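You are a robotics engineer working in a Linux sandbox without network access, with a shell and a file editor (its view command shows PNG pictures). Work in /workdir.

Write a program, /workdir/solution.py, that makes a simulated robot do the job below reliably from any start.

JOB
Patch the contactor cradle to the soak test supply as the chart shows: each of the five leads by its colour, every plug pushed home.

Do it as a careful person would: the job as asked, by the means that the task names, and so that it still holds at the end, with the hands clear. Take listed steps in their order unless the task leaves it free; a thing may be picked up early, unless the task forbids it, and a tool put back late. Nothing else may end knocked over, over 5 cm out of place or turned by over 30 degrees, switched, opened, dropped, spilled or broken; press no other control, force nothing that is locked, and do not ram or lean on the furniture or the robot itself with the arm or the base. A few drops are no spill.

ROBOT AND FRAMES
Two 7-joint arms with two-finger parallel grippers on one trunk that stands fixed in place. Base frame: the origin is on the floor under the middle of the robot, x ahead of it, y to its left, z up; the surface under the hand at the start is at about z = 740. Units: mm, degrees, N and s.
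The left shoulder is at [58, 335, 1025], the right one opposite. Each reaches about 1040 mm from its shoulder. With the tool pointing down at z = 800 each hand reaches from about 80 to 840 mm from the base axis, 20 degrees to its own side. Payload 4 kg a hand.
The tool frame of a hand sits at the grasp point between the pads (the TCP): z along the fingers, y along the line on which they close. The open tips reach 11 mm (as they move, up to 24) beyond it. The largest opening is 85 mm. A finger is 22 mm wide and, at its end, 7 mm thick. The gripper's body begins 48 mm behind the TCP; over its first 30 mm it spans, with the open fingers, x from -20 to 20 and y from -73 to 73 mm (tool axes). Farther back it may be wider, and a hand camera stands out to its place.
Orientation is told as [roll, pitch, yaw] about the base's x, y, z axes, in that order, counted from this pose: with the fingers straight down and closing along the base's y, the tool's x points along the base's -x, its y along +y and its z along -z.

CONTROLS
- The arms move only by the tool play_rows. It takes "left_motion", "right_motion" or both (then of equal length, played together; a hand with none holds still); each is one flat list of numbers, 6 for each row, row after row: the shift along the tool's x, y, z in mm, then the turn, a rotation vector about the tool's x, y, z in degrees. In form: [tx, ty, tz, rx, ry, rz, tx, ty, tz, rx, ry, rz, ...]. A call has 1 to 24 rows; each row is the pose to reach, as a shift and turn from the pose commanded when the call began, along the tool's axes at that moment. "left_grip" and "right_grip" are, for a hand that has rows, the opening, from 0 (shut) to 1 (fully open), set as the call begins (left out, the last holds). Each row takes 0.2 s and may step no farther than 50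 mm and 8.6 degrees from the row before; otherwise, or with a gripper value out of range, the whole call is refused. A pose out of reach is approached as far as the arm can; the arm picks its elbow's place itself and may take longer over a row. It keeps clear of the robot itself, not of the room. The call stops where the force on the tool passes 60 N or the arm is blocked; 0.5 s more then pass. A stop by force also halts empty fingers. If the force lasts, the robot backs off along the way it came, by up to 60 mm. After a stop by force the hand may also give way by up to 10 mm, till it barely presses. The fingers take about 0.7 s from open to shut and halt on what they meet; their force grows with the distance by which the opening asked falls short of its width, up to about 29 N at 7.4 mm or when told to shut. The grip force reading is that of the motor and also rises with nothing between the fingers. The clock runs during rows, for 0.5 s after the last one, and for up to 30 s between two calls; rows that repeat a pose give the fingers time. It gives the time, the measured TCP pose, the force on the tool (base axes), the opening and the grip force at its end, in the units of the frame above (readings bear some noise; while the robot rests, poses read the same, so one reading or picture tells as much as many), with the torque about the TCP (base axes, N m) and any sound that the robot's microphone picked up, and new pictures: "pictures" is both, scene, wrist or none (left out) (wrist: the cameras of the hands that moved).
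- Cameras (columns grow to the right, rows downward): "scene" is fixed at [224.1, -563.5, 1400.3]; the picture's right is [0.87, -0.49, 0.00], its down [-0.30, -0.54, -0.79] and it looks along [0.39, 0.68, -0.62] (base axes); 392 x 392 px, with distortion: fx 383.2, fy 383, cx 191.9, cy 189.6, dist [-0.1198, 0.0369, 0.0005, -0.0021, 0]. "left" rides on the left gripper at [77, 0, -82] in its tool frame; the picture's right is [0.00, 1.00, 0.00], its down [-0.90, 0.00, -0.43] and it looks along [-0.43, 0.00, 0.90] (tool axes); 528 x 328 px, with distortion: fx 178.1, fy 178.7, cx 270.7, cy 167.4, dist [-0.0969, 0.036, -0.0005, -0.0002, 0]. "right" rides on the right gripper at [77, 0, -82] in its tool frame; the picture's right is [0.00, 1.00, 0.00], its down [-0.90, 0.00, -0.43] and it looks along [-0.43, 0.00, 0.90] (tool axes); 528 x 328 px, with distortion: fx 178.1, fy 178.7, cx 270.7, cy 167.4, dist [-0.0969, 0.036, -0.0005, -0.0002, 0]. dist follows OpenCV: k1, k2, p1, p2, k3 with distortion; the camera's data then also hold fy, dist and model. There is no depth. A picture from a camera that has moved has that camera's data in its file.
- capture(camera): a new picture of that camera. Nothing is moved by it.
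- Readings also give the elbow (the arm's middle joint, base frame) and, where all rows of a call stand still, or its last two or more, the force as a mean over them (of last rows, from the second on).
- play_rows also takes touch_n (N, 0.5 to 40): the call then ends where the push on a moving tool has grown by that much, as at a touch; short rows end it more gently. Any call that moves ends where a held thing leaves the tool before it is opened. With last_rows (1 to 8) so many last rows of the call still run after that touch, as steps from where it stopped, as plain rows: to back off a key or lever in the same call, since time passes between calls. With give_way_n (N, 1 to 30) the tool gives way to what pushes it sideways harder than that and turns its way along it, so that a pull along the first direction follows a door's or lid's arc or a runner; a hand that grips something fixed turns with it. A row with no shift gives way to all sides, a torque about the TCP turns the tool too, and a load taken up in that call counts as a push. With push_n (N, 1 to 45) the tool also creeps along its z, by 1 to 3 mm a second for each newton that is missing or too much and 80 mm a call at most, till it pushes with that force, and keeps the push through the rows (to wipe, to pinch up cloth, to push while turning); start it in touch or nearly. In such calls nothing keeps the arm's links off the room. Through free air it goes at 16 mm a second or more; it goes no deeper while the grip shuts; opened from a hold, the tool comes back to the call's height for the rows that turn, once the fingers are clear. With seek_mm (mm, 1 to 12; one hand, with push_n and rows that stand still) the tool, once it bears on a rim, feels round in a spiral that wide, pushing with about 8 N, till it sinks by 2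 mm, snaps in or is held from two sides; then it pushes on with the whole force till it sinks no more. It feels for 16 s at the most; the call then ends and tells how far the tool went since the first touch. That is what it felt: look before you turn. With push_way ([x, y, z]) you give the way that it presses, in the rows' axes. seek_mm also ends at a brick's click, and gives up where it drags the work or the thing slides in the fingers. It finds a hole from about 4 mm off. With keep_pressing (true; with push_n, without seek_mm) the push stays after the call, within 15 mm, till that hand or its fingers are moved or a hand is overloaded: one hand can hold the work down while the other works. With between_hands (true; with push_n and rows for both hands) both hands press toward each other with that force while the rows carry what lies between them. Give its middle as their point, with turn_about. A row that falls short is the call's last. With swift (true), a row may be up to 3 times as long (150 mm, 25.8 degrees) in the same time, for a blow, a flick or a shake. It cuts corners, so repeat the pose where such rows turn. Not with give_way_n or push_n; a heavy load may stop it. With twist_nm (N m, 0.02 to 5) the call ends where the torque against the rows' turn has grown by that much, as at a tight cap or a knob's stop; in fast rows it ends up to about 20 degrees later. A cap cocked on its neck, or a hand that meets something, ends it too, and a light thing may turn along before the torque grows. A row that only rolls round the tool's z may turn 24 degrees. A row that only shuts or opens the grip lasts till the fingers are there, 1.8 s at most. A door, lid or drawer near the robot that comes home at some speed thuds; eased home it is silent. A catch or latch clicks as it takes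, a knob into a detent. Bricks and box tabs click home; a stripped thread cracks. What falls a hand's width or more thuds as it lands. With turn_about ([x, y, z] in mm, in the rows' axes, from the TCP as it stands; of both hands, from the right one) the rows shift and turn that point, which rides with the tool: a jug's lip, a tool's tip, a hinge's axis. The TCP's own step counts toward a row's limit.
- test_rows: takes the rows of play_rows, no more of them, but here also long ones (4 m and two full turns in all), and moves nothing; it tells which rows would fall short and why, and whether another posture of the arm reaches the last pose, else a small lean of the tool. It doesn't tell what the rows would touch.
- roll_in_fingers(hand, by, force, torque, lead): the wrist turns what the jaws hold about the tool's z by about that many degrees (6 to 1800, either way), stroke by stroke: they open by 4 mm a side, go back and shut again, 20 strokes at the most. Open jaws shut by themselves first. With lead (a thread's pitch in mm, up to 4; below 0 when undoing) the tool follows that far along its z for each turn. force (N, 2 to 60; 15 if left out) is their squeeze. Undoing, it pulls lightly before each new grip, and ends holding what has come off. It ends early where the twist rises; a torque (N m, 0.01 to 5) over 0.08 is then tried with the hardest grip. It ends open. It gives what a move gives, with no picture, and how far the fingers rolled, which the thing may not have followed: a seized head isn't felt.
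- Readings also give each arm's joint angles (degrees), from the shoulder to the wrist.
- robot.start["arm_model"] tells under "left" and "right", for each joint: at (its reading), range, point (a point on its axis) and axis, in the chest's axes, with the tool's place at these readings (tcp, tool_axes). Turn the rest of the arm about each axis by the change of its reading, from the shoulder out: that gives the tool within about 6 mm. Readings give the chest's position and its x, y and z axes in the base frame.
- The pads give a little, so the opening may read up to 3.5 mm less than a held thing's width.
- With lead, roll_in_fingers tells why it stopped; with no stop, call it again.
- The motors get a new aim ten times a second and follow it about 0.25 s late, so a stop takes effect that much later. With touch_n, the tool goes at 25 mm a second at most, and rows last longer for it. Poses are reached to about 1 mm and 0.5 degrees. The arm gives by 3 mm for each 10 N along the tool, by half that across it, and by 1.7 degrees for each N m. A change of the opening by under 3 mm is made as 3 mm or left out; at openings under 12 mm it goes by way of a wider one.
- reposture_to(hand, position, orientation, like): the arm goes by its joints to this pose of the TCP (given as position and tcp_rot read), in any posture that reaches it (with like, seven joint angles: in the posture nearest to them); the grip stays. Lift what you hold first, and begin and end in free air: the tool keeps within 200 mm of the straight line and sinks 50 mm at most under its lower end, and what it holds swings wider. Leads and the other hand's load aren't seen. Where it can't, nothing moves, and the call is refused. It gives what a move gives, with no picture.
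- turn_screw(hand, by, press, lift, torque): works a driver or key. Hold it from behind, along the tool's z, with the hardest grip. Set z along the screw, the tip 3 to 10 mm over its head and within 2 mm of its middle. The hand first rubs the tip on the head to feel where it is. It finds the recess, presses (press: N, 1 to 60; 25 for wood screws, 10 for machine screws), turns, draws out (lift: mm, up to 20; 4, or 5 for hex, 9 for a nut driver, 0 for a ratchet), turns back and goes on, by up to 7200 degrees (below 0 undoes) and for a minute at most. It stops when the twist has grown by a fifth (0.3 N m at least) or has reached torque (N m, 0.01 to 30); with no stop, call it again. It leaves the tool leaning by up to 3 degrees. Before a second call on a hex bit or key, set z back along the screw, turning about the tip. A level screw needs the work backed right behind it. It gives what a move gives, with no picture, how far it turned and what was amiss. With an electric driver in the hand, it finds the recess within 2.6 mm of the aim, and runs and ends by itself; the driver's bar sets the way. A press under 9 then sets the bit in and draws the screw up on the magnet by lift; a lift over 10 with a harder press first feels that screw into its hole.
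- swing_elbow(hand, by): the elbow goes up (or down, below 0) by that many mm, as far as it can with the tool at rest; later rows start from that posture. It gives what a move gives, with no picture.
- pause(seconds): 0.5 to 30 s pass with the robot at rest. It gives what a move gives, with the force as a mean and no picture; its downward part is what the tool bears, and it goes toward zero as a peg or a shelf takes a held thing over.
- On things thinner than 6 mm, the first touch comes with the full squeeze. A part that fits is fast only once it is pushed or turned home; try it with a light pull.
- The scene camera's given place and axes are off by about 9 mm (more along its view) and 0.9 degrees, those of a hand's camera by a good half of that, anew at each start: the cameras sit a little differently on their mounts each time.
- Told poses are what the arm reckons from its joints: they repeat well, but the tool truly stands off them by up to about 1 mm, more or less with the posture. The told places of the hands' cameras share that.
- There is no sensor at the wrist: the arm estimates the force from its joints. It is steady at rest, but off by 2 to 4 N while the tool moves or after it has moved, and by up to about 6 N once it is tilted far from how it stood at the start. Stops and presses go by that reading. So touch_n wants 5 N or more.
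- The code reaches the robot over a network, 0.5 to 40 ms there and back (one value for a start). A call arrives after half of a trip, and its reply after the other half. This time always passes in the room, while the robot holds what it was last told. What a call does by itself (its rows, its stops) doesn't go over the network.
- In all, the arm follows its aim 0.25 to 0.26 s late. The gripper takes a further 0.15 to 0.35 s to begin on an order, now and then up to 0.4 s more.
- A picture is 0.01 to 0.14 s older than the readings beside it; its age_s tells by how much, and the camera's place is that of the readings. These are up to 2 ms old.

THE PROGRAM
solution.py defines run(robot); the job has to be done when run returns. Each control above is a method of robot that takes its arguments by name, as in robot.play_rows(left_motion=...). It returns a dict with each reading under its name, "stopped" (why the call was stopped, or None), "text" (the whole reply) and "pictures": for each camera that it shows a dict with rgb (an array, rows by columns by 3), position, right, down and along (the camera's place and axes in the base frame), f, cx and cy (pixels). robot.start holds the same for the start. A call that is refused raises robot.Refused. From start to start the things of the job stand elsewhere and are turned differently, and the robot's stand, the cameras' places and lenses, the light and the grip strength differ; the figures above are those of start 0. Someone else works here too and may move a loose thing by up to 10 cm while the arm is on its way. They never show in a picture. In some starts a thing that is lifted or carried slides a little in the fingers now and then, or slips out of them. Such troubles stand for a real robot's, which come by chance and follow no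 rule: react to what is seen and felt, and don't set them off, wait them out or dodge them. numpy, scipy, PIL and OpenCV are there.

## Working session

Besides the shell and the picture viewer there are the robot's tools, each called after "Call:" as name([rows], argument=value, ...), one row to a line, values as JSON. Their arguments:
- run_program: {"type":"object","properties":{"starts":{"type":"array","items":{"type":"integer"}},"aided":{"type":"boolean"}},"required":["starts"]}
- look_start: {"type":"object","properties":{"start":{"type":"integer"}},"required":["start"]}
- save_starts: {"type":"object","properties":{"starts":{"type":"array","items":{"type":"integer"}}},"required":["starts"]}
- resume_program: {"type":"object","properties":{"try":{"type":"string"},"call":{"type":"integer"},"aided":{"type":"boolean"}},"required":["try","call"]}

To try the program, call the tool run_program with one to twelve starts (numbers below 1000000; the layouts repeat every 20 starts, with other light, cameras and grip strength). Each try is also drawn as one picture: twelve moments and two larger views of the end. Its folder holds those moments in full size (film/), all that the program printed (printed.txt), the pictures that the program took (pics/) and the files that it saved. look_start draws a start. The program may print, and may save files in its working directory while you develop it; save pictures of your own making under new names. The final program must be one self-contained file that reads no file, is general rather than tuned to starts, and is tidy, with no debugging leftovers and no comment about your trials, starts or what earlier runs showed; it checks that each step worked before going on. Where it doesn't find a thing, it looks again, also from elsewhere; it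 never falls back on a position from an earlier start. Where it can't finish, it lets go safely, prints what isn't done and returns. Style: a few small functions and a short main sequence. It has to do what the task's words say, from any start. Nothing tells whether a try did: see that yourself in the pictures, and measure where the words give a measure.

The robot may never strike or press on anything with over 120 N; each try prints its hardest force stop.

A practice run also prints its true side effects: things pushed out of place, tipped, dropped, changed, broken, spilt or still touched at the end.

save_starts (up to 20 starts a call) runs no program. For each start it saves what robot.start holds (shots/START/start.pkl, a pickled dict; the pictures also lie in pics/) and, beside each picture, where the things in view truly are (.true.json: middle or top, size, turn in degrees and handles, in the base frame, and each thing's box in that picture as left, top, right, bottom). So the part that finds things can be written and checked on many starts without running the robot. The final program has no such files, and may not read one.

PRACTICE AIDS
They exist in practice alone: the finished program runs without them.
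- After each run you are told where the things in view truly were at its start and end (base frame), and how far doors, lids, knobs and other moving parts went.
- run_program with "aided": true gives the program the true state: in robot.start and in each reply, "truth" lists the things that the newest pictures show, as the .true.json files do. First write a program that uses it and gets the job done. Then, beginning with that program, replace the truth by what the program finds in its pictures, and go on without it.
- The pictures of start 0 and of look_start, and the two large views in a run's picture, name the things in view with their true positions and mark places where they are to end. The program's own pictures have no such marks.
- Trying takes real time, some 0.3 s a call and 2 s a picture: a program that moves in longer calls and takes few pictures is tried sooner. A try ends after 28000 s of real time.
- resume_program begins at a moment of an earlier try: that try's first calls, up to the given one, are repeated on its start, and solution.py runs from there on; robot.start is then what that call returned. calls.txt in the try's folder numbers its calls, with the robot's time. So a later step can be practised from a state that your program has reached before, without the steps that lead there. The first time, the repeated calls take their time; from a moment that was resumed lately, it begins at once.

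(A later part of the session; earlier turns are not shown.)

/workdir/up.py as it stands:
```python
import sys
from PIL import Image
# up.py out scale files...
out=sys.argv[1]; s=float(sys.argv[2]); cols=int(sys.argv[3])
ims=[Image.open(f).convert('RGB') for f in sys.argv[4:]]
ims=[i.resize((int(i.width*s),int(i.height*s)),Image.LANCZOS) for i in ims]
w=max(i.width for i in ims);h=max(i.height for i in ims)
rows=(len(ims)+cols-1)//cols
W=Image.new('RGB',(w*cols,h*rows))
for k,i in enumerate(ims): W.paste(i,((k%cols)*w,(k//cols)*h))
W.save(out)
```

View /workdir/v/a.png

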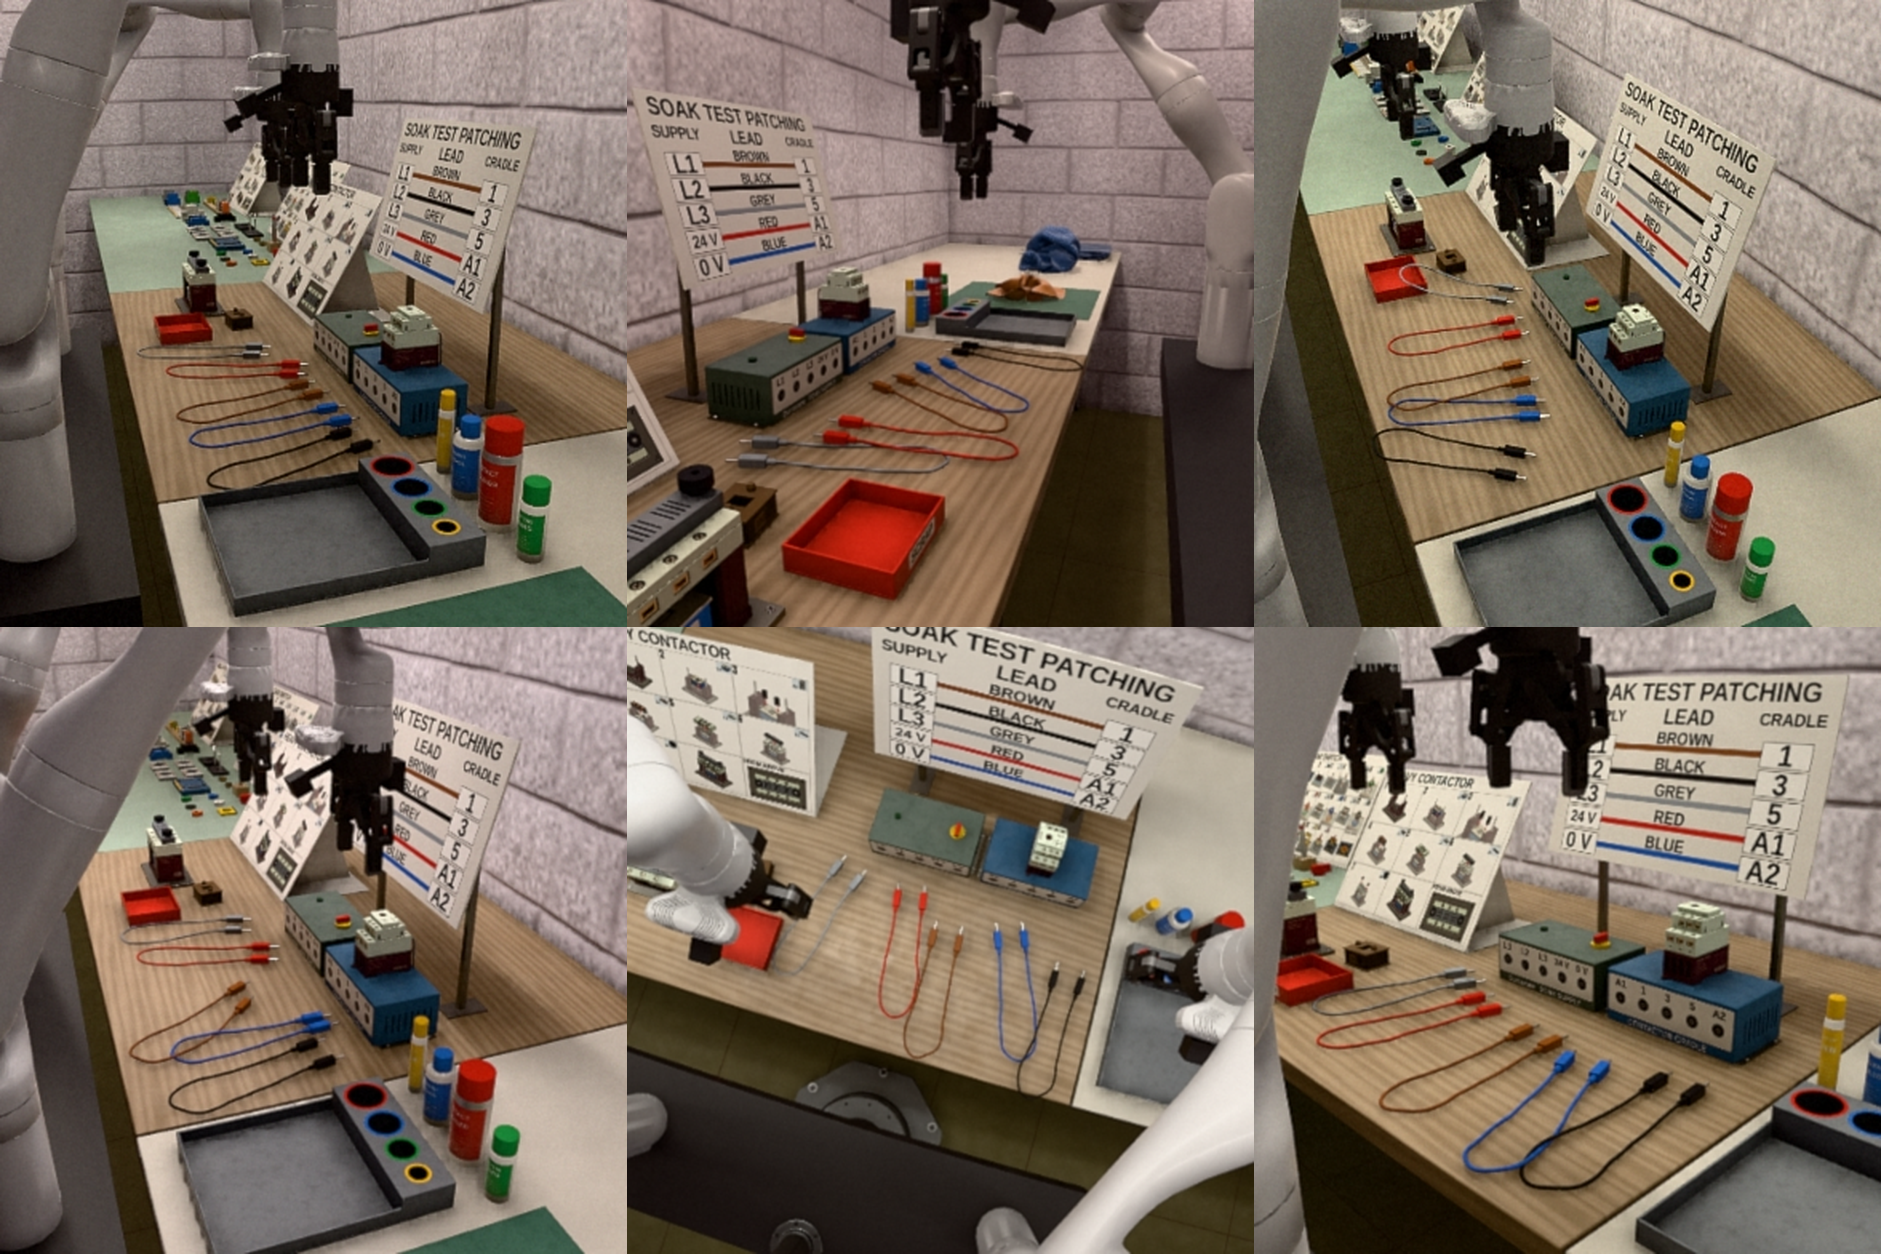

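View /workdir/v/b.png

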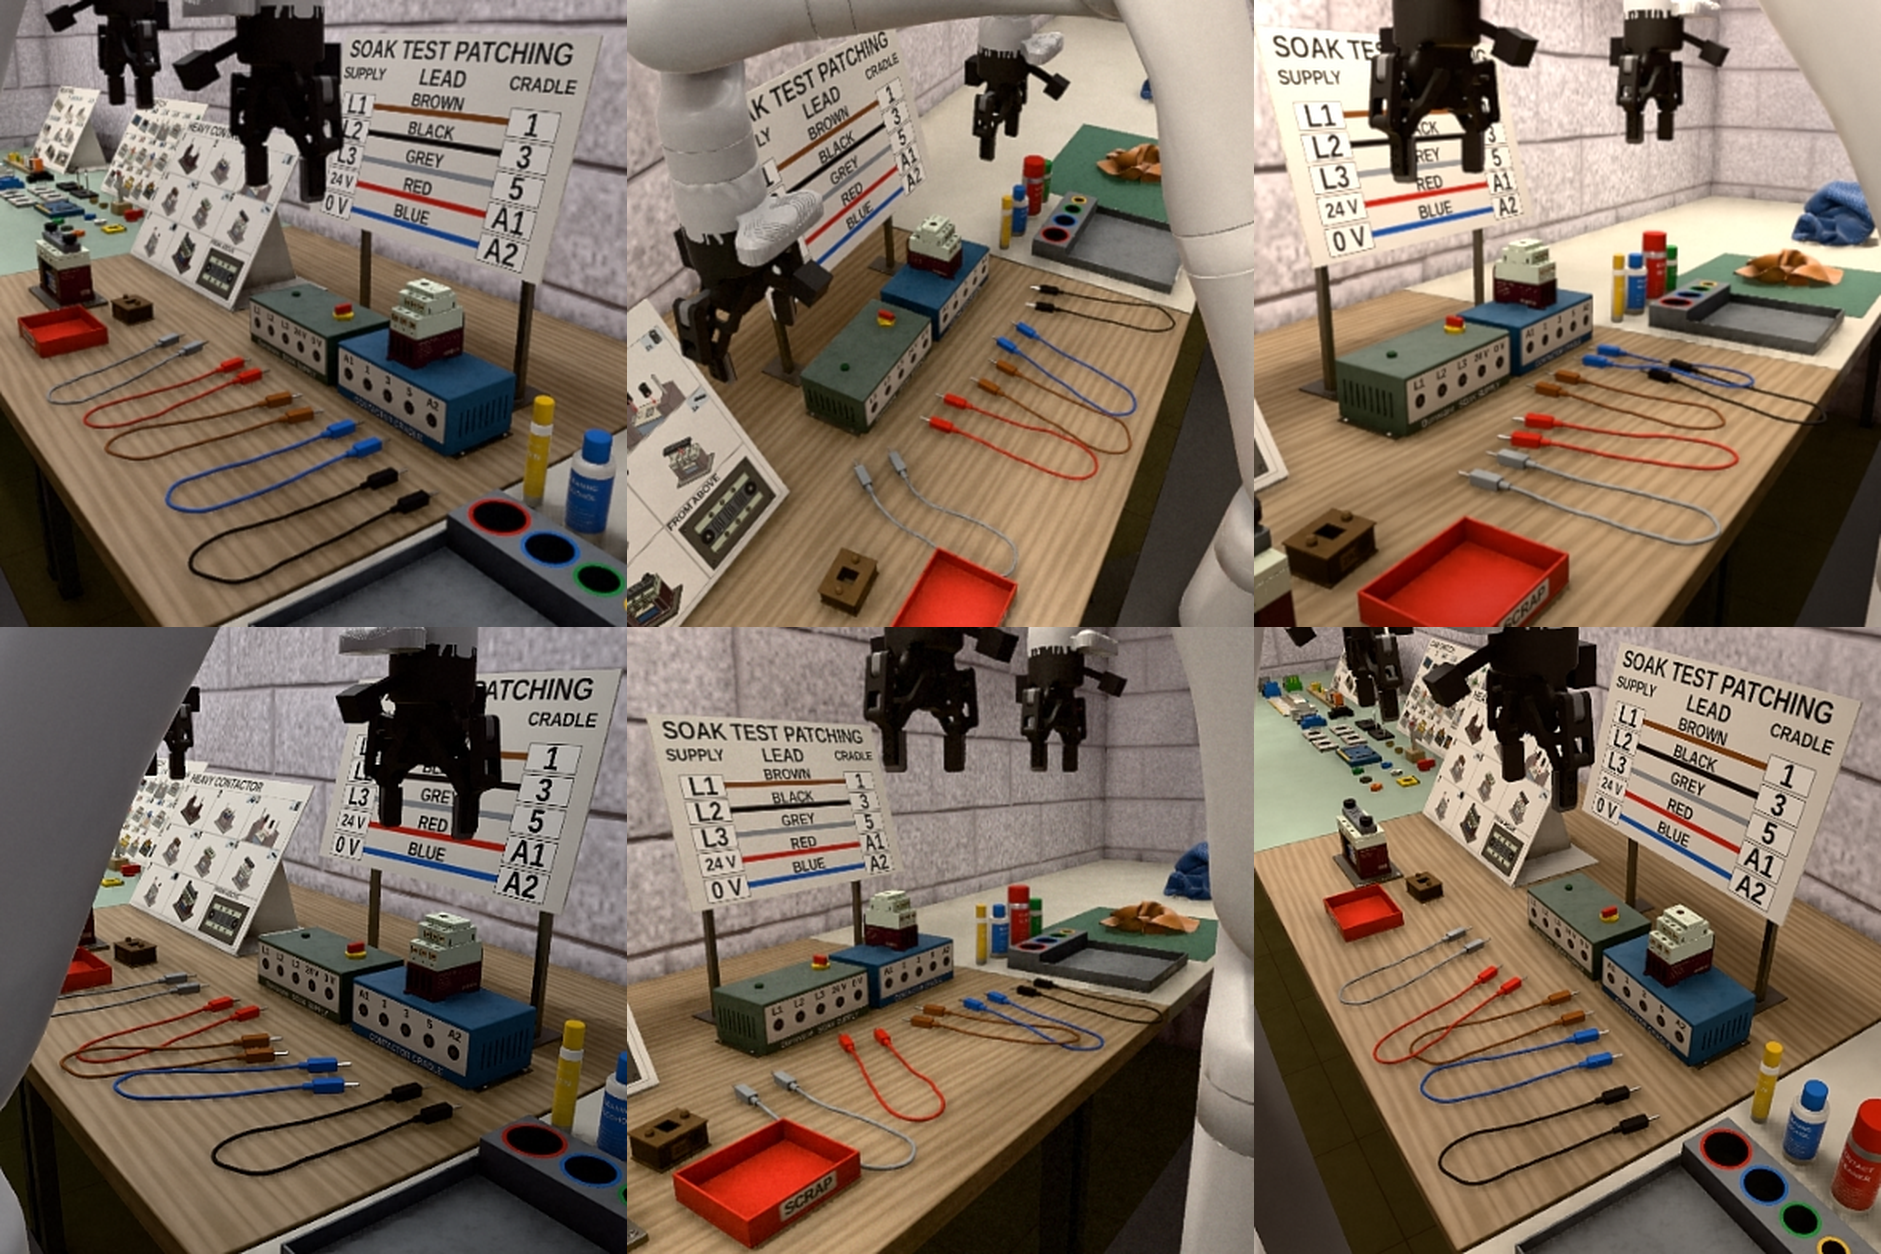

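View /workdir/v/c.png

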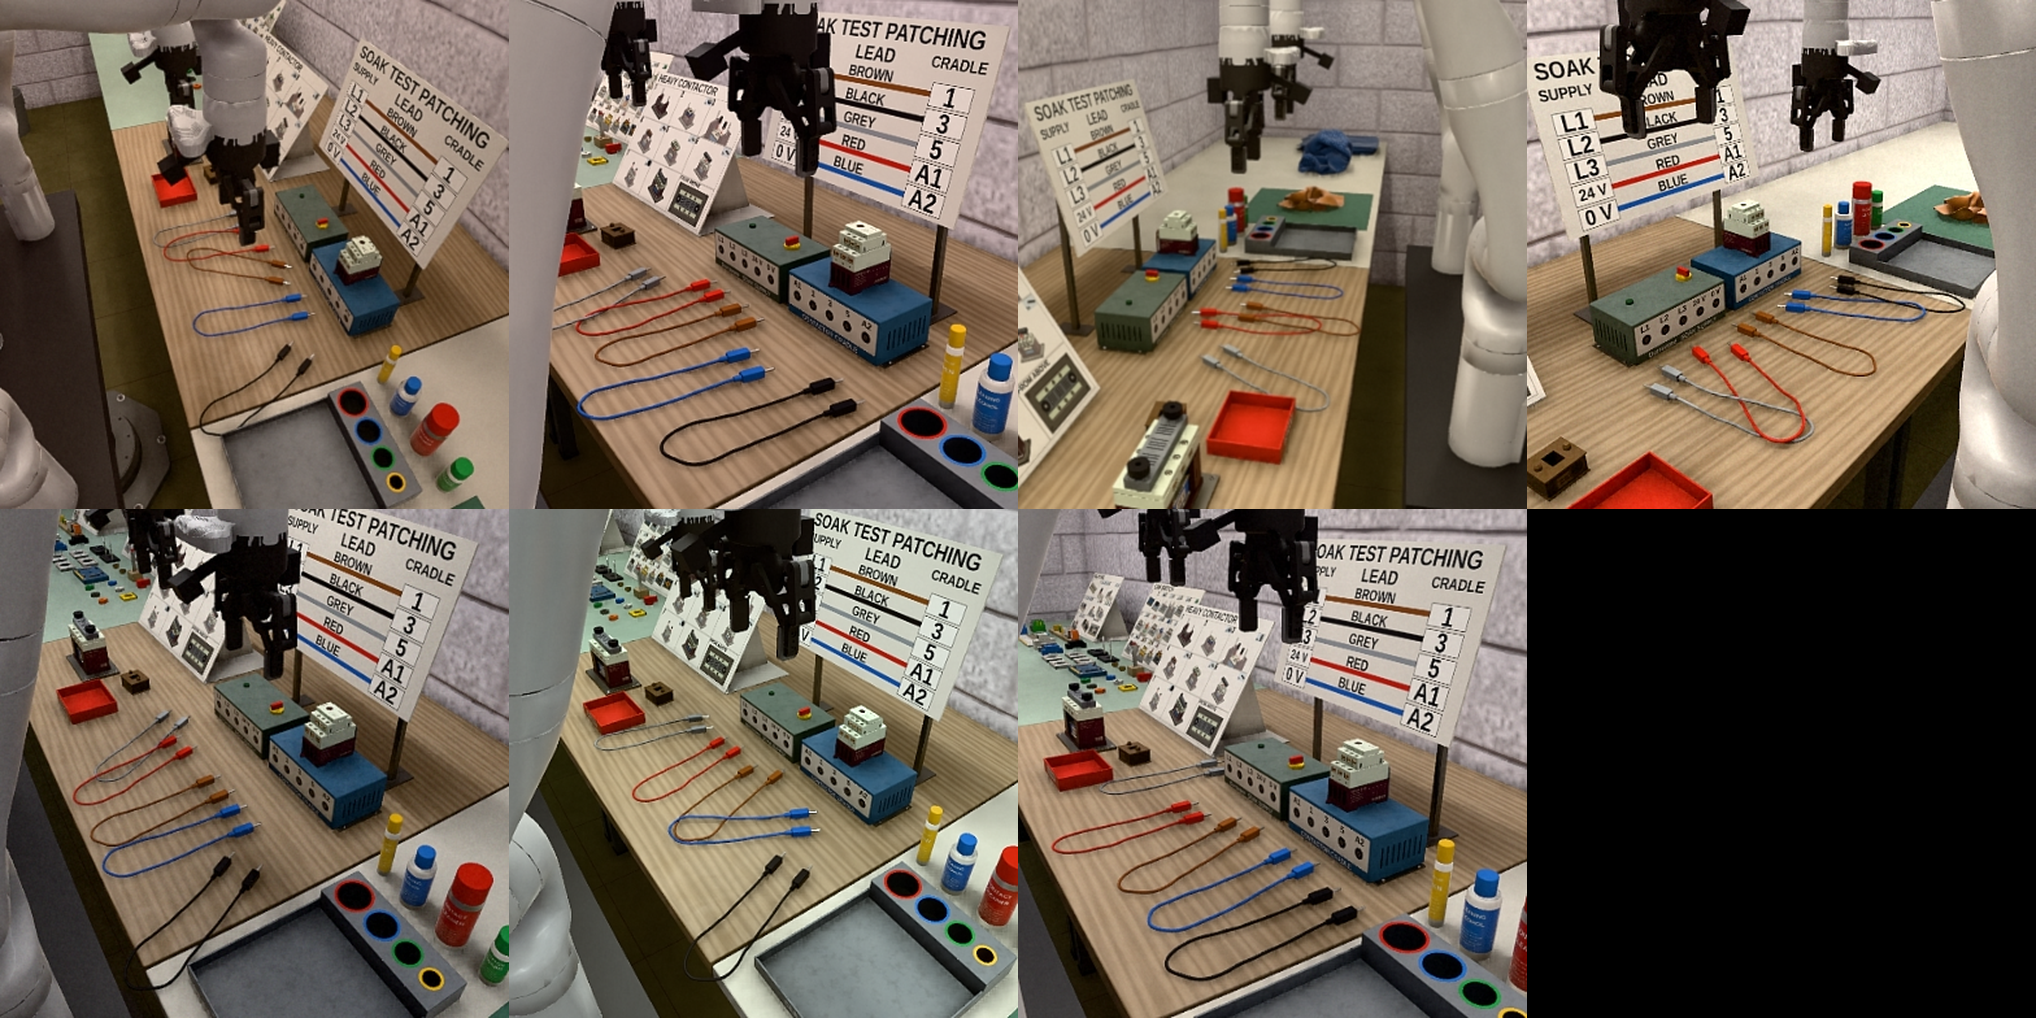

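```bash
cd /workdir; cat > stat.py.tmp <<'E'
E
rm stat.py.tmp; python3 - <<'E'
import json,pickle,glob
names=set()
for s in range(20):
    th={}
    for c in ['scene','right','left']:
        for t in json.load(open(f'shots/{s}/pics/000_{c}.true.json'))['things']:
            names.add(t['name'])
            th[(t['name'],tuple(t['centre']))]=t
    d=pickle.load(open(f'shots/{s}/start.pkl','rb'))
    out=[]
    for (n,c),t in sorted(th.items()):
        if 'plug' in n: out.append(f"{n[:3]}({c[0]:.0f},{c[1]:.0f},{t['yaw']+90:.0f}{'' if t['tilt']>87 and c[2]<748 else '!'})")
        elif 'pen' in n: out.append(f"pen({c[0]:.0f},{c[1]:.0f},{t['foot_top_z'][0]:.0f})")
    print(s,' '.join(out))
    p=d['pictures']
    print('    ',d['left_position'],d['right_position'],d['right_tcp_rot'],d['chest position'],p['right']['f'],p['right']['rgb'].shape,p['left']['f'],p['right']['dist'][:2].tolist() , p['right']['model'])
print(names)
E
```

```text
0 bla(451,-127,4) bla(455,-174,4) blu(517,-95,14) blu(524,-45,13) bro(451,64,21) bro(468,19,21) pen(610,-270,740) gre(570,313,36) gre(599,274,36) red(540,195,5) red(544,148,5)
     [383.1, 254.8, 1120.4] [449.8, -94.9, 1094.3] [0.0, 0.0, 0.0] [-0.2, -0.2, 1024.9] 178.1 (328, 528, 3) 178.1 [-0.0969, 0.036] radial
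1 bla(470,-184,16) bla(484,-230,16) blu(481,-95,5) blu(485,-143,5) bro(467,11,11) bro(477,-36,11) gre(428,177,-19) gre(444,223,-19) red(466,62,-20) red(482,107,-20)
     [492.8, 228.7, 1059.8] [434.9, -150.8, 1095.6] [0.0, -0.1, 0.0] [-0.2, -0.0, 1024.7] 178.1 (328, 528, 3) 178.1 [-0.0969, 0.036] radial
2 bla(514,-251,-5) bla(519,-203,-5) blu(520,-136,-38) blu(549,-98,-38) bro(555,-34,-25) bro(575,9,-25) pen(660,-320,740) gre(610,279,19) gre(625,233,19) red(554,189,4) red(558,142,5)
     [402.4, 223.3, 1101.8] [498.8, -214.9, 1027.8] [0.0, 0.0, 0.1] [-0.1, -0.1, 1024.7] 178.1 (328, 528, 3) 178.1 [-0.0969, 0.036] radial
3 bla(402,-172,-36) bla(431,-134,-36) blu(479,-68,-20) blu(488,-31,-20) bro(496,18,-5) bro(500,66,-4) pen(610,-270,740) gre(545,266,-37) gre(574,304,-37) red(529,149,-7) red(534,196,-7)
     [383.0, 253.9, 1121.8] [431.4, -161.0, 1109.5] [0.0, 0.0, 0.0] [0.1, -0.1, 1024.8] 178.1 (328, 528, 3) 178.1 [-0.0969, 0.036] radial
4 bla(461,-132,11) bla(470,-179,11) blu(492,-68,-1) blu(494,-95,4) bro(403,2,45) bro(408,56,32) pen(560,-270,740) gre(458,262,-18) gre(472,307,-18) red(471,134,-19) red(487,180,-19)
     [491.1, 231.9, 1032.1] [526.1, -136.5, 1026.6] [0.1, 0.0, 0.1] [0.1, -0.1, 1024.8] 178.1 (328, 528, 3) 178.1 [-0.0969, 0.036] radial
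5 bla(510,-349,-6) bla(510,-301,-1) blu(550,-185,20) blu(565,-231,22) bro(522,-71,3) bro(524,-119,3) pen(660,-420,740) gre(582,93,-20) gre(598,138,-20) red(574,12,9) red(582,-35,9)
     [442.5, 124.3, 1075.8] [486.8, -394.6, 1050.0] [0.0, -0.1, 0.0] [0.1, -0.1, 1024.7] 178.1 (328, 528, 3) 178.1 [-0.0969, 0.036] radial
6 bla(551,-231,3) bla(556,-275,3) blu(517,-128,21) blu(527,-171,19) bro(537,-36,2) bro(539,-84,2) gre(592,142,-21) gre(609,186,-21) red(553,42,-14) red(565,88,-14)
     [504.9, 201.6, 1031.7] [421.5, -184.5, 1066.9] [0.0, 0.0, 0.0] [-0.0, 0.1, 1024.8] 178.1 (328, 528, 3) 178.1 [-0.0969, 0.036] radial
7 bla(514,-208,-3) bla(517,-160,-3) blu(542,-104,-2) blu(544,-56,-2) bro(524,-3,-11) bro(526,45,-9) gre(498,297,17) gre(513,251,17) red(530,167,8) red(531,123,4)
     [460.9, 287.5, 1090.0] [451.8, -83.3, 1037.5] [-0.1, -0.1, -0.1] [0.1, 0.0, 1024.7] 178.1 (328, 528, 3) 178.1 [-0.0969, 0.036] radial
8 bla(429,-81,12) bla(439,-128,12) blu(436,-13,-17) blu(450,33,-17) bro(430,80,-9) bro(437,127,-9) pen(560,-220,740) gre(486,307,-35) gre(513,346,-35) red(466,224,2) red(468,176,2)
     [559.0, 423.3, 1025.2] [533.5, -105.1, 1015.1] [0.1, 0.0, -0.1] [0.0, -0.1, 1024.7] 178.1 (328, 528, 3) 178.1 [-0.0969, 0.036] radial
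9 bla(437,-216,-10) bla(446,-169,-10) blu(543,-171,5) blu(548,-219,5) bro(542,-53,2) bro(543,-101,2) pen(610,-370,740) gre(469,167,4) gre(472,119,4) red(486,77,17) red(500,31,17)
     [522.4, 149.7, 1033.3] [494.5, -225.4, 1046.5] [0.0, 0.0, 0.0] [0.0, 0.2, 1025.0] 178.1 (328, 528, 3) 178.1 [-0.0969, 0.036] radial
10 bla(535,-133,-7) bla(541,-86,-7) blu(485,-30,-29) blu(509,11,-29) bro(466,70,-24) bro(483,106,-21) gre(500,308,-6) gre(506,356,-6) red(508,232,5) red(520,185,6)
     [537.7, 450.8, 1033.8] [535.0, -91.0, 1018.1] [0.0, 0.1, 0.1] [0.0, 0.0, 1024.7] 178.1 (328, 528, 3) 178.1 [-0.0969, 0.036] radial
11 bla(502,-208,-5) bla(506,-160,-5) blu(527,-108,-16) blu(540,-63,-13) bro(557,38,10) bro(573,-9,10) pen(660,-270,740) gre(569,271,-10) gre(578,318,-10) red(566,109,-30) red(590,150,-30)
     [418.3, 190.9, 1091.6] [442.5, -125.6, 1091.9] [0.0, 0.0, 0.0] [0.2, -0.1, 1024.8] 178.1 (328, 528, 3) 178.1 [-0.0969, 0.036] radial
12 bla(486,-253,-11) bla(495,-205,-11) blu(511,-147,-14) blu(523,-100,-14) bro(529,-60,-9) bro(537,-13,-6) gre(485,218,11) gre(494,171,11) red(477,92,20) red(494,50,15)
     [406.8, 214.2, 1122.5] [439.5, -135.3, 1114.8] [0.0, 0.0, 0.0] [-0.0, -0.1, 1024.8] 178.1 (328, 528, 3) 178.1 [-0.0969, 0.036] radial
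13 bla(512,-202,31) bla(537,-243,31) blu(576,-137,-8) blu(583,-90,-8) bro(566,-34,-34) bro(590,9,-37) gre(553,210,1) gre(554,162,0) red(551,139,-20) red(573,69,-9)
     [429.3, 164.7, 1067.5] [433.6, -155.0, 1075.9] [0.0, 0.0, 0.1] [-0.0, -0.0, 1024.6] 178.1 (328, 528, 3) 178.1 [-0.0969, 0.036] radial
14 bla(503,-154,-10) bla(511,-107,-10) blu(455,-35,-11) blu(465,12,-11) bro(518,73,-6) bro(524,120,-6) gre(462,319,15) gre(466,274,16) red(527,174,-1) red(528,218,-3)
     [496.7, 384.2, 1037.9] [452.1, -83.4, 1046.4] [0.1, 0.0, 0.0] [0.1, 0.0, 1024.8] 178.1 (328, 528, 3) 178.1 [-0.0969, 0.036] radial
15 bla(523,-197,25) bla(543,-241,25) blu(516,-101,2) blu(517,-149,2) bro(465,-23,-7) bro(468,29,-5) gre(463,156,-31) gre(488,197,-31) red(530,70,-2) red(547,23,10)
     [425.8, 173.9, 1086.6] [430.2, -162.5, 1111.9] [0.1, -0.1, 0.0] [0.0, 0.0, 1024.7] 178.1 (328, 528, 3) 178.1 [-0.0969, 0.036] radial
16 bla(490,-102,10) bla(511,-137,17) blu(522,6,28) blu(541,-37,30) bro(538,112,4) bro(541,64,4) pen(610,-220,740) gre(521,304,9) gre(541,266,3) red(504,165,-15) red(545,206,-14)
     [444.1, 312.5, 1120.8] [536.8, -89.7, 1017.4] [0.1, 0.0, -0.1] [0.1, -0.0, 1024.6] 178.1 (328, 528, 3) 178.1 [-0.0969, 0.036] radial
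17 bla(363,-192,29) bla(386,-234,29) blu(427,-144,-4) blu(430,-96,-4) bro(430,-8,2) bro(432,-56,2) pen(560,-320,740) gre(447,226,29) gre(471,184,29) red(422,135,14) red(433,88,14)
     [433.1, 153.2, 1065.9] [431.2, -160.5, 1052.0] [0.0, 0.0, -0.1] [-0.1, 0.0, 1024.8] 178.1 (328, 528, 3) 178.1 [-0.0969, 0.036] radial
18 bla(416,-245,20) bla(433,-291,20) blu(494,-215,-28) blu(519,-178,-26) bro(508,-27,9) bro(543,-71,15) gre(505,151,-20) gre(521,196,-20) red(512,87,11) red(521,39,11)
     [520.6, 155.8, 1026.0] [393.4, -238.4, 1115.8] [0.0, -0.1, 0.0] [0.1, -0.0, 1024.8] 178.1 (328, 528, 3) 178.1 [-0.0969, 0.036] radial
19 bla(476,-255,0) bla(476,-207,0) blu(486,-97,7) blu(492,-145,7) bro(469,26,17) bro(483,-20,17) pen(560,-320,740) gre(555,225,-8) gre(562,273,-8) red(434,72,0) red(434,120,0)
     [435.6, 149.1, 1112.7] [439.6, -135.1, 1072.3] [0.0, 0.0, 0.0] [-0.1, 0.1, 1024.8] 178.1 (328, 528, 3) 178.1 [-0.0969, 0.036] radial
{'brown lead', 'blue lead', 'burnt coil', 'red plug', 'grey lead', 'black lead', 'brown plug', 'scrap tray', 'blue plug', 'grease pen', 'black thumb nut', 'red lead', 'grey plug', 'black plug'}
```

```bash
cd /workdir; cat > lib.py <<'E'
import json, numpy as np, cv2
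from PIL import Image
def load(png):
    d=json.load(open(png[:-4]+'.json'))
    for k in ('position','right','down','along','dist'): d[k]=np.array(d[k],float)
    d['rgb']=np.array(Image.open(png).convert('RGB'))
    return d
def K(p): return np.array([[p['f'],0,p['cx']],[0,p['fy'],p['cy']],[0,0,1.]])
def ray(p,uv):
    n=cv2.undistortPointsIter(np.array(uv,float).reshape(-1,1,2),K(p),p['dist'],None,None,(3,40,1e-8)).reshape(-1,2)
    return n[:,:1]*p['right']+n[:,1:]*p['down']+p['along']
def hit(p,uv,axis,val):
    r=ray(p,uv); t=(val-p['position'][axis])/r[:,axis]
    return p['position']+r*t[:,None]
def proj(p,X):
    X=np.asarray(X,float); d=X-p['position']
    z=d@p['along']; x=d@p['right']/z; y=d@p['down']/z
    k1,k2,p1,p2,k3=p['dist']; r=x*x+y*y; s=1+k1*r+k2*r*r+k3*r**3
    return np.stack([p['f']*(x*s+2*p1*x*y+p2*(r+2*x*x))+p['cx'],p['fy']*(y*s+p1*(r+2*y*y)+2*p2*x*y)+p['cy']],-1)
E
python3 - <<'E'
from lib import *
np.set_printoptions(precision=1,suppress=True)
p=load('shots/0/pics/000_right.png')
print(hit(p,np.array([[740,519],[945,519],[968,519],[1170,517]])/3-1/3,2,740))
for z in (805,810,815,820): print(z,hit(p,np.array([[732,556],[962,553],[738,655],[952,653]])/3-1/3,2,z).tolist())
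E
cat > solution.py <<'E'
import numpy as np
from scipy.spatial.transform import Rotation as Rot
R0=np.diag([-1.,1,-1])
def rot(rpy): return Rot.from_euler('xyz',rpy,degrees=True).as_matrix()@R0
class A:
    def __init__(s,robot,hand): s.r=robot; s.h=hand; s.st=robot.start
    def pose(s): return np.array(s.st[s.h+'_position']),rot(s.st[s.h+'_tcp_rot'])
    def go(s,p,rpy,step=35,**kw):
        p0,Ra=s.pose(); d=Ra.T@(np.array(p,float)-p0); w=Rot.from_matrix(Ra.T@rot(rpy)).as_rotvec(degrees=True)
        n=int(max(1,np.ceil(np.linalg.norm(d)/step),np.ceil(np.linalg.norm(w)/7)))
        rows=[np.r_[d,w]*(i+1)/n for i in range(n)]
        s.st=s.r.play_rows(**{s.h+'_motion':np.ravel(rows).tolist()},**kw)
        print('GO',p,rpy,'->',s.st[s.h+'_position'],s.st[s.h+'_tcp_rot'],s.st[s.h+'_force'],s.st[s.h+'_width'],s.st['stopped'],s.st[s.h+'_joint angles'],s.st[s.h+'_elbow'])
        return s.st
def run(robot):
    a=A(robot,'right')
    a.go([480,0,950],[0,0,0],pictures='wrist')
    a.go([520,-85,850],[0,-20,0],pictures='wrist')
    a.go([550,-85,785],[0,-20,0],pictures='both')
    print(a.st['text'])
    a.go([550,-85,785],[0,-30,0],pictures='both',right_grip=0.3)
    a.go([550,100,785],[0,-30,0],pictures='wrist',right_grip=1)
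    a.go([500,10,800],[0,-30,0],pictures='wrist')
    a.go([468,19,800],[0,-20,21],pictures='wrist',right_grip=0.4)
    a.go([466,18,752],[0,-20,21],pictures='both',step=10)
    a.go([466,18,752],[0,-20,21],pictures='both',right_grip=0)
    a.go([500,18,790],[0,-20,0],pictures='both',step=10)
    print(a.st['text'])
E
```

```text
[[ 596.4 -162.7  740. ]
 [ 596.5   26.2  740. ]
 [ 596.6   47.8  740. ]
 [ 595.1  244.4  740. ]]
805 [[596.5938937596776, -161.1371908159535, 805.0], [594.0589778129568, 25.52900623958388, 805.0], [700.2744690038585, -163.09037698307196, 805.0], [698.7047393649359, 29.865716586465865, 805.0]]
810 [[593.5705322161626, -160.24339950881318, 810.0], [591.0697703511815, 23.90775851337014, 810.0], [695.8541716580776, -162.17026950553122, 810.0], [694.3055917044005, 28.186038378618036, 810.0]]
815 [[590.5471706726478, -159.34960820167288, 815.0], [588.0805628894063, 22.286510787156402, 815.0], [691.4338743122967, -161.25016202799054, 815.0], [689.9064440438651, 26.506360170770193, 815.0]]
820 [[587.5238091291328, -158.45581689453255, 820.0], [585.091355427631, 20.665263060942664, 820.0], [687.0135769665158, -160.3300545504498, 820.0], [685.5072963833297, 24.82668196292238, 820.0]]
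```

Call:
run_program(starts=[0])

```text
start 0: the program ran to its end; ended at 17 s after 10 calls; force stops 0; side effects: soak brown lead b is still touched; picture: runs/002_start0/film.png
truly, at the start (base frame, mm): brown lead middle [340.0, -3.0, 743.0]; brown plug middle [451.0, 64.0, 746.0], turned -69.0 degrees; brown plug middle [468.0, 19.0, 746.0], turned -69.0 degrees; black lead middle [325.0, -160.0, 744.0]; black plug middle [451.0, -127.0, 747.0], turned -86.0 degrees; black plug middle [455.0, -174.0, 746.0], turned -86.0 degrees; grey lead middle [481.0, 217.0, 744.0]; grey plug middle [570.0, 313.0, 746.0], turned -54.0 degrees; grey plug middle [599.0, 274.0, 746.0], turned -54.0 degrees; red lead middle [414.0, 162.0, 743.0]; red plug middle [540.0, 195.0, 747.0], turned -85.0 degrees; red plug middle [544.0, 148.0, 746.0], turned -85.0 degrees; blue lead middle [395.0, -96.0, 743.0]; blue plug middle [524.0, -45.0, 746.0], turned -77.0 degrees; blue plug middle [517.0, -95.0, 746.0], turned -76.0 degrees; grease pen middle [610.0, -270.0, 795.0], turned -90.0 degrees
truly, at the end (base frame, mm): brown lead middle [353.0, 3.0, 743.0]; brown plug middle [451.0, 65.0, 746.0], turned -71.0 degrees; brown plug middle [495.0, 18.0, 747.0], turned -89.0 degrees; black lead middle [325.0, -160.0, 744.0]; black plug middle [451.0, -127.0, 747.0], turned -86.0 degrees; black plug middle [455.0, -174.0, 746.0], turned -86.0 degrees; grey lead middle [481.0, 217.0, 744.0]; grey plug middle [570.0, 313.0, 746.0], turned -54.0 degrees; grey plug middle [599.0, 274.0, 746.0], turned -54.0 degrees; red lead middle [414.0, 162.0, 743.0]; red plug middle [540.0, 195.0, 747.0], turned -85.0 degrees; red plug middle [544.0, 148.0, 746.0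], turned -85.0 degrees; blue lead middle [395.0, -96.0, 743.0]; blue plug middle [524.0, -45.0, 746.0], turned -77.0 degrees; blue plug middle [517.0, -95.0, 746.0], turned -76.0 degrees; grease pen middle [610.0, -270.0, 795.0], turned -90.0 degrees
: 85.3
left_gripper_force: 0.1
left_joint angles: [-22.1, 4.2, -37.7, 89.4, 2.6, 87.2, 164.1]
left_elbow: [82.9, 346.0, 1445.1]
right_position: [549.8, -84.8, 784.2]
right_tcp_rot: [0.1, -20.1, 0.0]
right_force: [0.2, 0.7, 0.7]
right_ft_torque: [0.02, -0.03, 0.02]
right_width: 85.3
right_gripper_force: 0.1
right_joint angles: [30.1, 42.2, -3.4, 104.4, 39.0, 20.5, 112.5]
right_elbow: [306.9, -192.9, 1337.0]
right joints allow a turn about the tool's z of: [360.0, -90.0]
chest position: [-0.2, -0.2, 1024.9]
chest axes: [[1.0, 0.0, 0.0], [0.0, 1.0, 0.0], [0.0, 0.0, 1.0]]
GO [550, -85, 785] [0, -30, 0] -> [550.0, -85.4, 785.3] [-0.1, -29.7, 0.2] [1.1, -0.3, 0.7] 25.2 None [52.1, 43.5, 23.5, 113.2, 46.5, 2.5, 96.1] [244.1, -104.1, 1328.0]
GO [550, 100, 785] [0, -30, 0] -> [551.0, 99.0, 785.0] [0.1, -30.3, -0.4] [0.3, 0.4, -0.1] 85.3 None [55.4, 52.0, 6.1, 85.4, 40.5, 29.8, 93.8] [253.1, -60.0, 1282.9]
GO [500, 10, 800] [0, -30, 0] -> [501.2, 12.5, 800.5] [0.1, -29.6, 0.1] [0.0, -1.2, 0.4] 85.3 None [59.2, 42.4, 14.1, 106.7, 47.4, 17.6, 86.0] [211.0, -88.2, 1334.1]
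GO [468, 19, 800] [0, -20, 21] -> [467.2, 18.4, 799.7] [-0.5, -20.3, 21.2] [1.5, 1.1, 0.9] 34.1 None [38.5, 39.5, -10.0, 107.4, 46.3, 20.9, 114.0] [272.0, -167.9, 1350.0]
GO [466, 18, 752] [0, -20, 21] -> [467.0, 20.0, 763.4] [0.4, -20.1, 20.8] [-2.9, -2.6, 19.8] 45.2 None [41.6, 43.6, -5.0, 108.2, 49.8, 14.5, 109.2] [280.1, -141.8, 1329.9]
GO [466, 18, 752] [0, -20, 21] -> [468.0, 18.3, 766.3] [0.0, -21.0, 21.0] [-5.0, -5.4, 44.9] 12.7 None [43.0, 43.1, -3.2, 108.9, 50.9, 13.6, 107.7] [273.7, -138.0, 1331.9]
GO [500, 18, 790] [0, -20, 0] -> [495.1, 17.9, 766.4] [-0.1, -18.9, 0.5] [-3.6, -0.3, 6.5] 13.3 None [43.8, 46.2, -3.3, 98.9, 37.7, 26.3, 101.9] [283.1, -124.0, 1316.2]
clock: 17.4
left_position: [383.2, 254.8, 1120.4]
left_tcp_rot: [0.0, 0.0, 0.2]
left_force: [-0.6, 1.2, 0.9]
left_ft_torque: [-0.02, -0.11, 0.06]
left_width: 85.3
left_gripper_force: 0.1
left_joint angles: [-22.1, 4.3, -37.7, 89.4, 2.6, 87.2, 164.1]
left_elbow: [82.9, 345.9, 1445.1]
right_position: [495.1, 17.9, 766.4]
right_tcp_rot: [-0.1, -18.9, 0.5]
right_force: [-3.6, -0.3, 6.5]
right_ft_torque: [-0.12, 0.08, 0.17]
right_width: 13.3
right_gripper_force: 25.9
right_joint angles: [43.8, 46.2, -3.3, 98.9, 37.7, 26.3, 101.9]
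right_elbow: [283.1, -124.0, 1316.2]
right joints allow a turn about the tool's z of: [360.0, -90.0]
chest position: [-0.4, -0.0, 1024.9]
chest axes: [[1.0, 0.0, 0.0002], [0.0, 1.0, 0.0], [-0.0002, 0.0, 1.0]]
```

```bash
cd /workdir; ls runs/002_start0 runs/002_start0/pics runs/002_start0/film; cat runs/002_start0/calls.txt | cut -c1-200; grep GO runs/002_start0/printed.txt | head -3; cd runs/002_start0/pics; python3 /workdir/up.py /workdir/v/a.png 1.8 2 $(ls *right.png | sed -n '2,5p'); python3 /workdir/up.py /workdir/v/b.png 1.8 2 $(ls *right.png | sed -n '6,11p')
```

```text
runs/002_start0:
calls.txt
film
film.png
pics
printed.txt
solution.py

runs/002_start0/film:
00_0s.png
01_4s.png
02_4s.png
03_6s.png
04_12s.png
05_12s.png
06_14s.png
07_14s.png
08_16s.png
09_17s.png
10_17s.png
11_17s.png

runs/002_start0/pics:
000_left.json
000_left.png
000_right.json
000_right.png
000_scene.json
000_scene.png
001_right.json
001_right.png
002_right.json
002_right.png
003_right.json
003_right.png
003_scene.json
003_scene.png
004_right.json
004_right.png
004_scene.json
004_scene.png
005_right.json
005_right.png
006_right.json
006_right.png
007_right.json
007_right.png
009_right.json
009_right.png
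009_scene.json
009_scene.png
010_right.json
010_right.png
010_scene.json
010_scene.png
011_right.json
011_right.png
011_scene.json
011_scene.png
1 1.7 s play_rows
2 3.1 s play_rows
3 4.2 s play_rows
4 5.7 s play_rows
5 8.2 s play_rows
6 10.1 s play_rows
7 11.5 s play_rows
8 14.0 s play_rows
9 16.1 s play_rows
10 17.4 s play_rows
GO [480, 0, 950] [0, 0, 0] -> [480.1, -0.1, 949.5] [-0.1, 0.1, 0.0] [0.5, -0.5, 0.6] 85.3 None [25.0, 37.2, -23.6, 75.1, 14.9, 70.8, 130.8] [291.1, -228.9, 1360.9]
GO [520, -85, 850] [0, -20, 0] -> [520.0, -85.2, 850.7] [0.0, -20.1, 0.0] [1.0, 0.4, -0.9] 85.3 None [28.1, 33.0, -9.3, 106.7, 36.2, 28.7, 114.5] [264.0, -226.8, 1378.0]
GO [550, -85, 785] [0, -20, 0] -> [549.8, -84.8, 784.2] [0.1, -20.1, 0.0] [0.2, 0.7, 0.7] 85.3 None [30.1, 42.2, -3.4, 104.4, 39.0, 20.5, 112.5] [306.9, -192.9, 1337.0]
```

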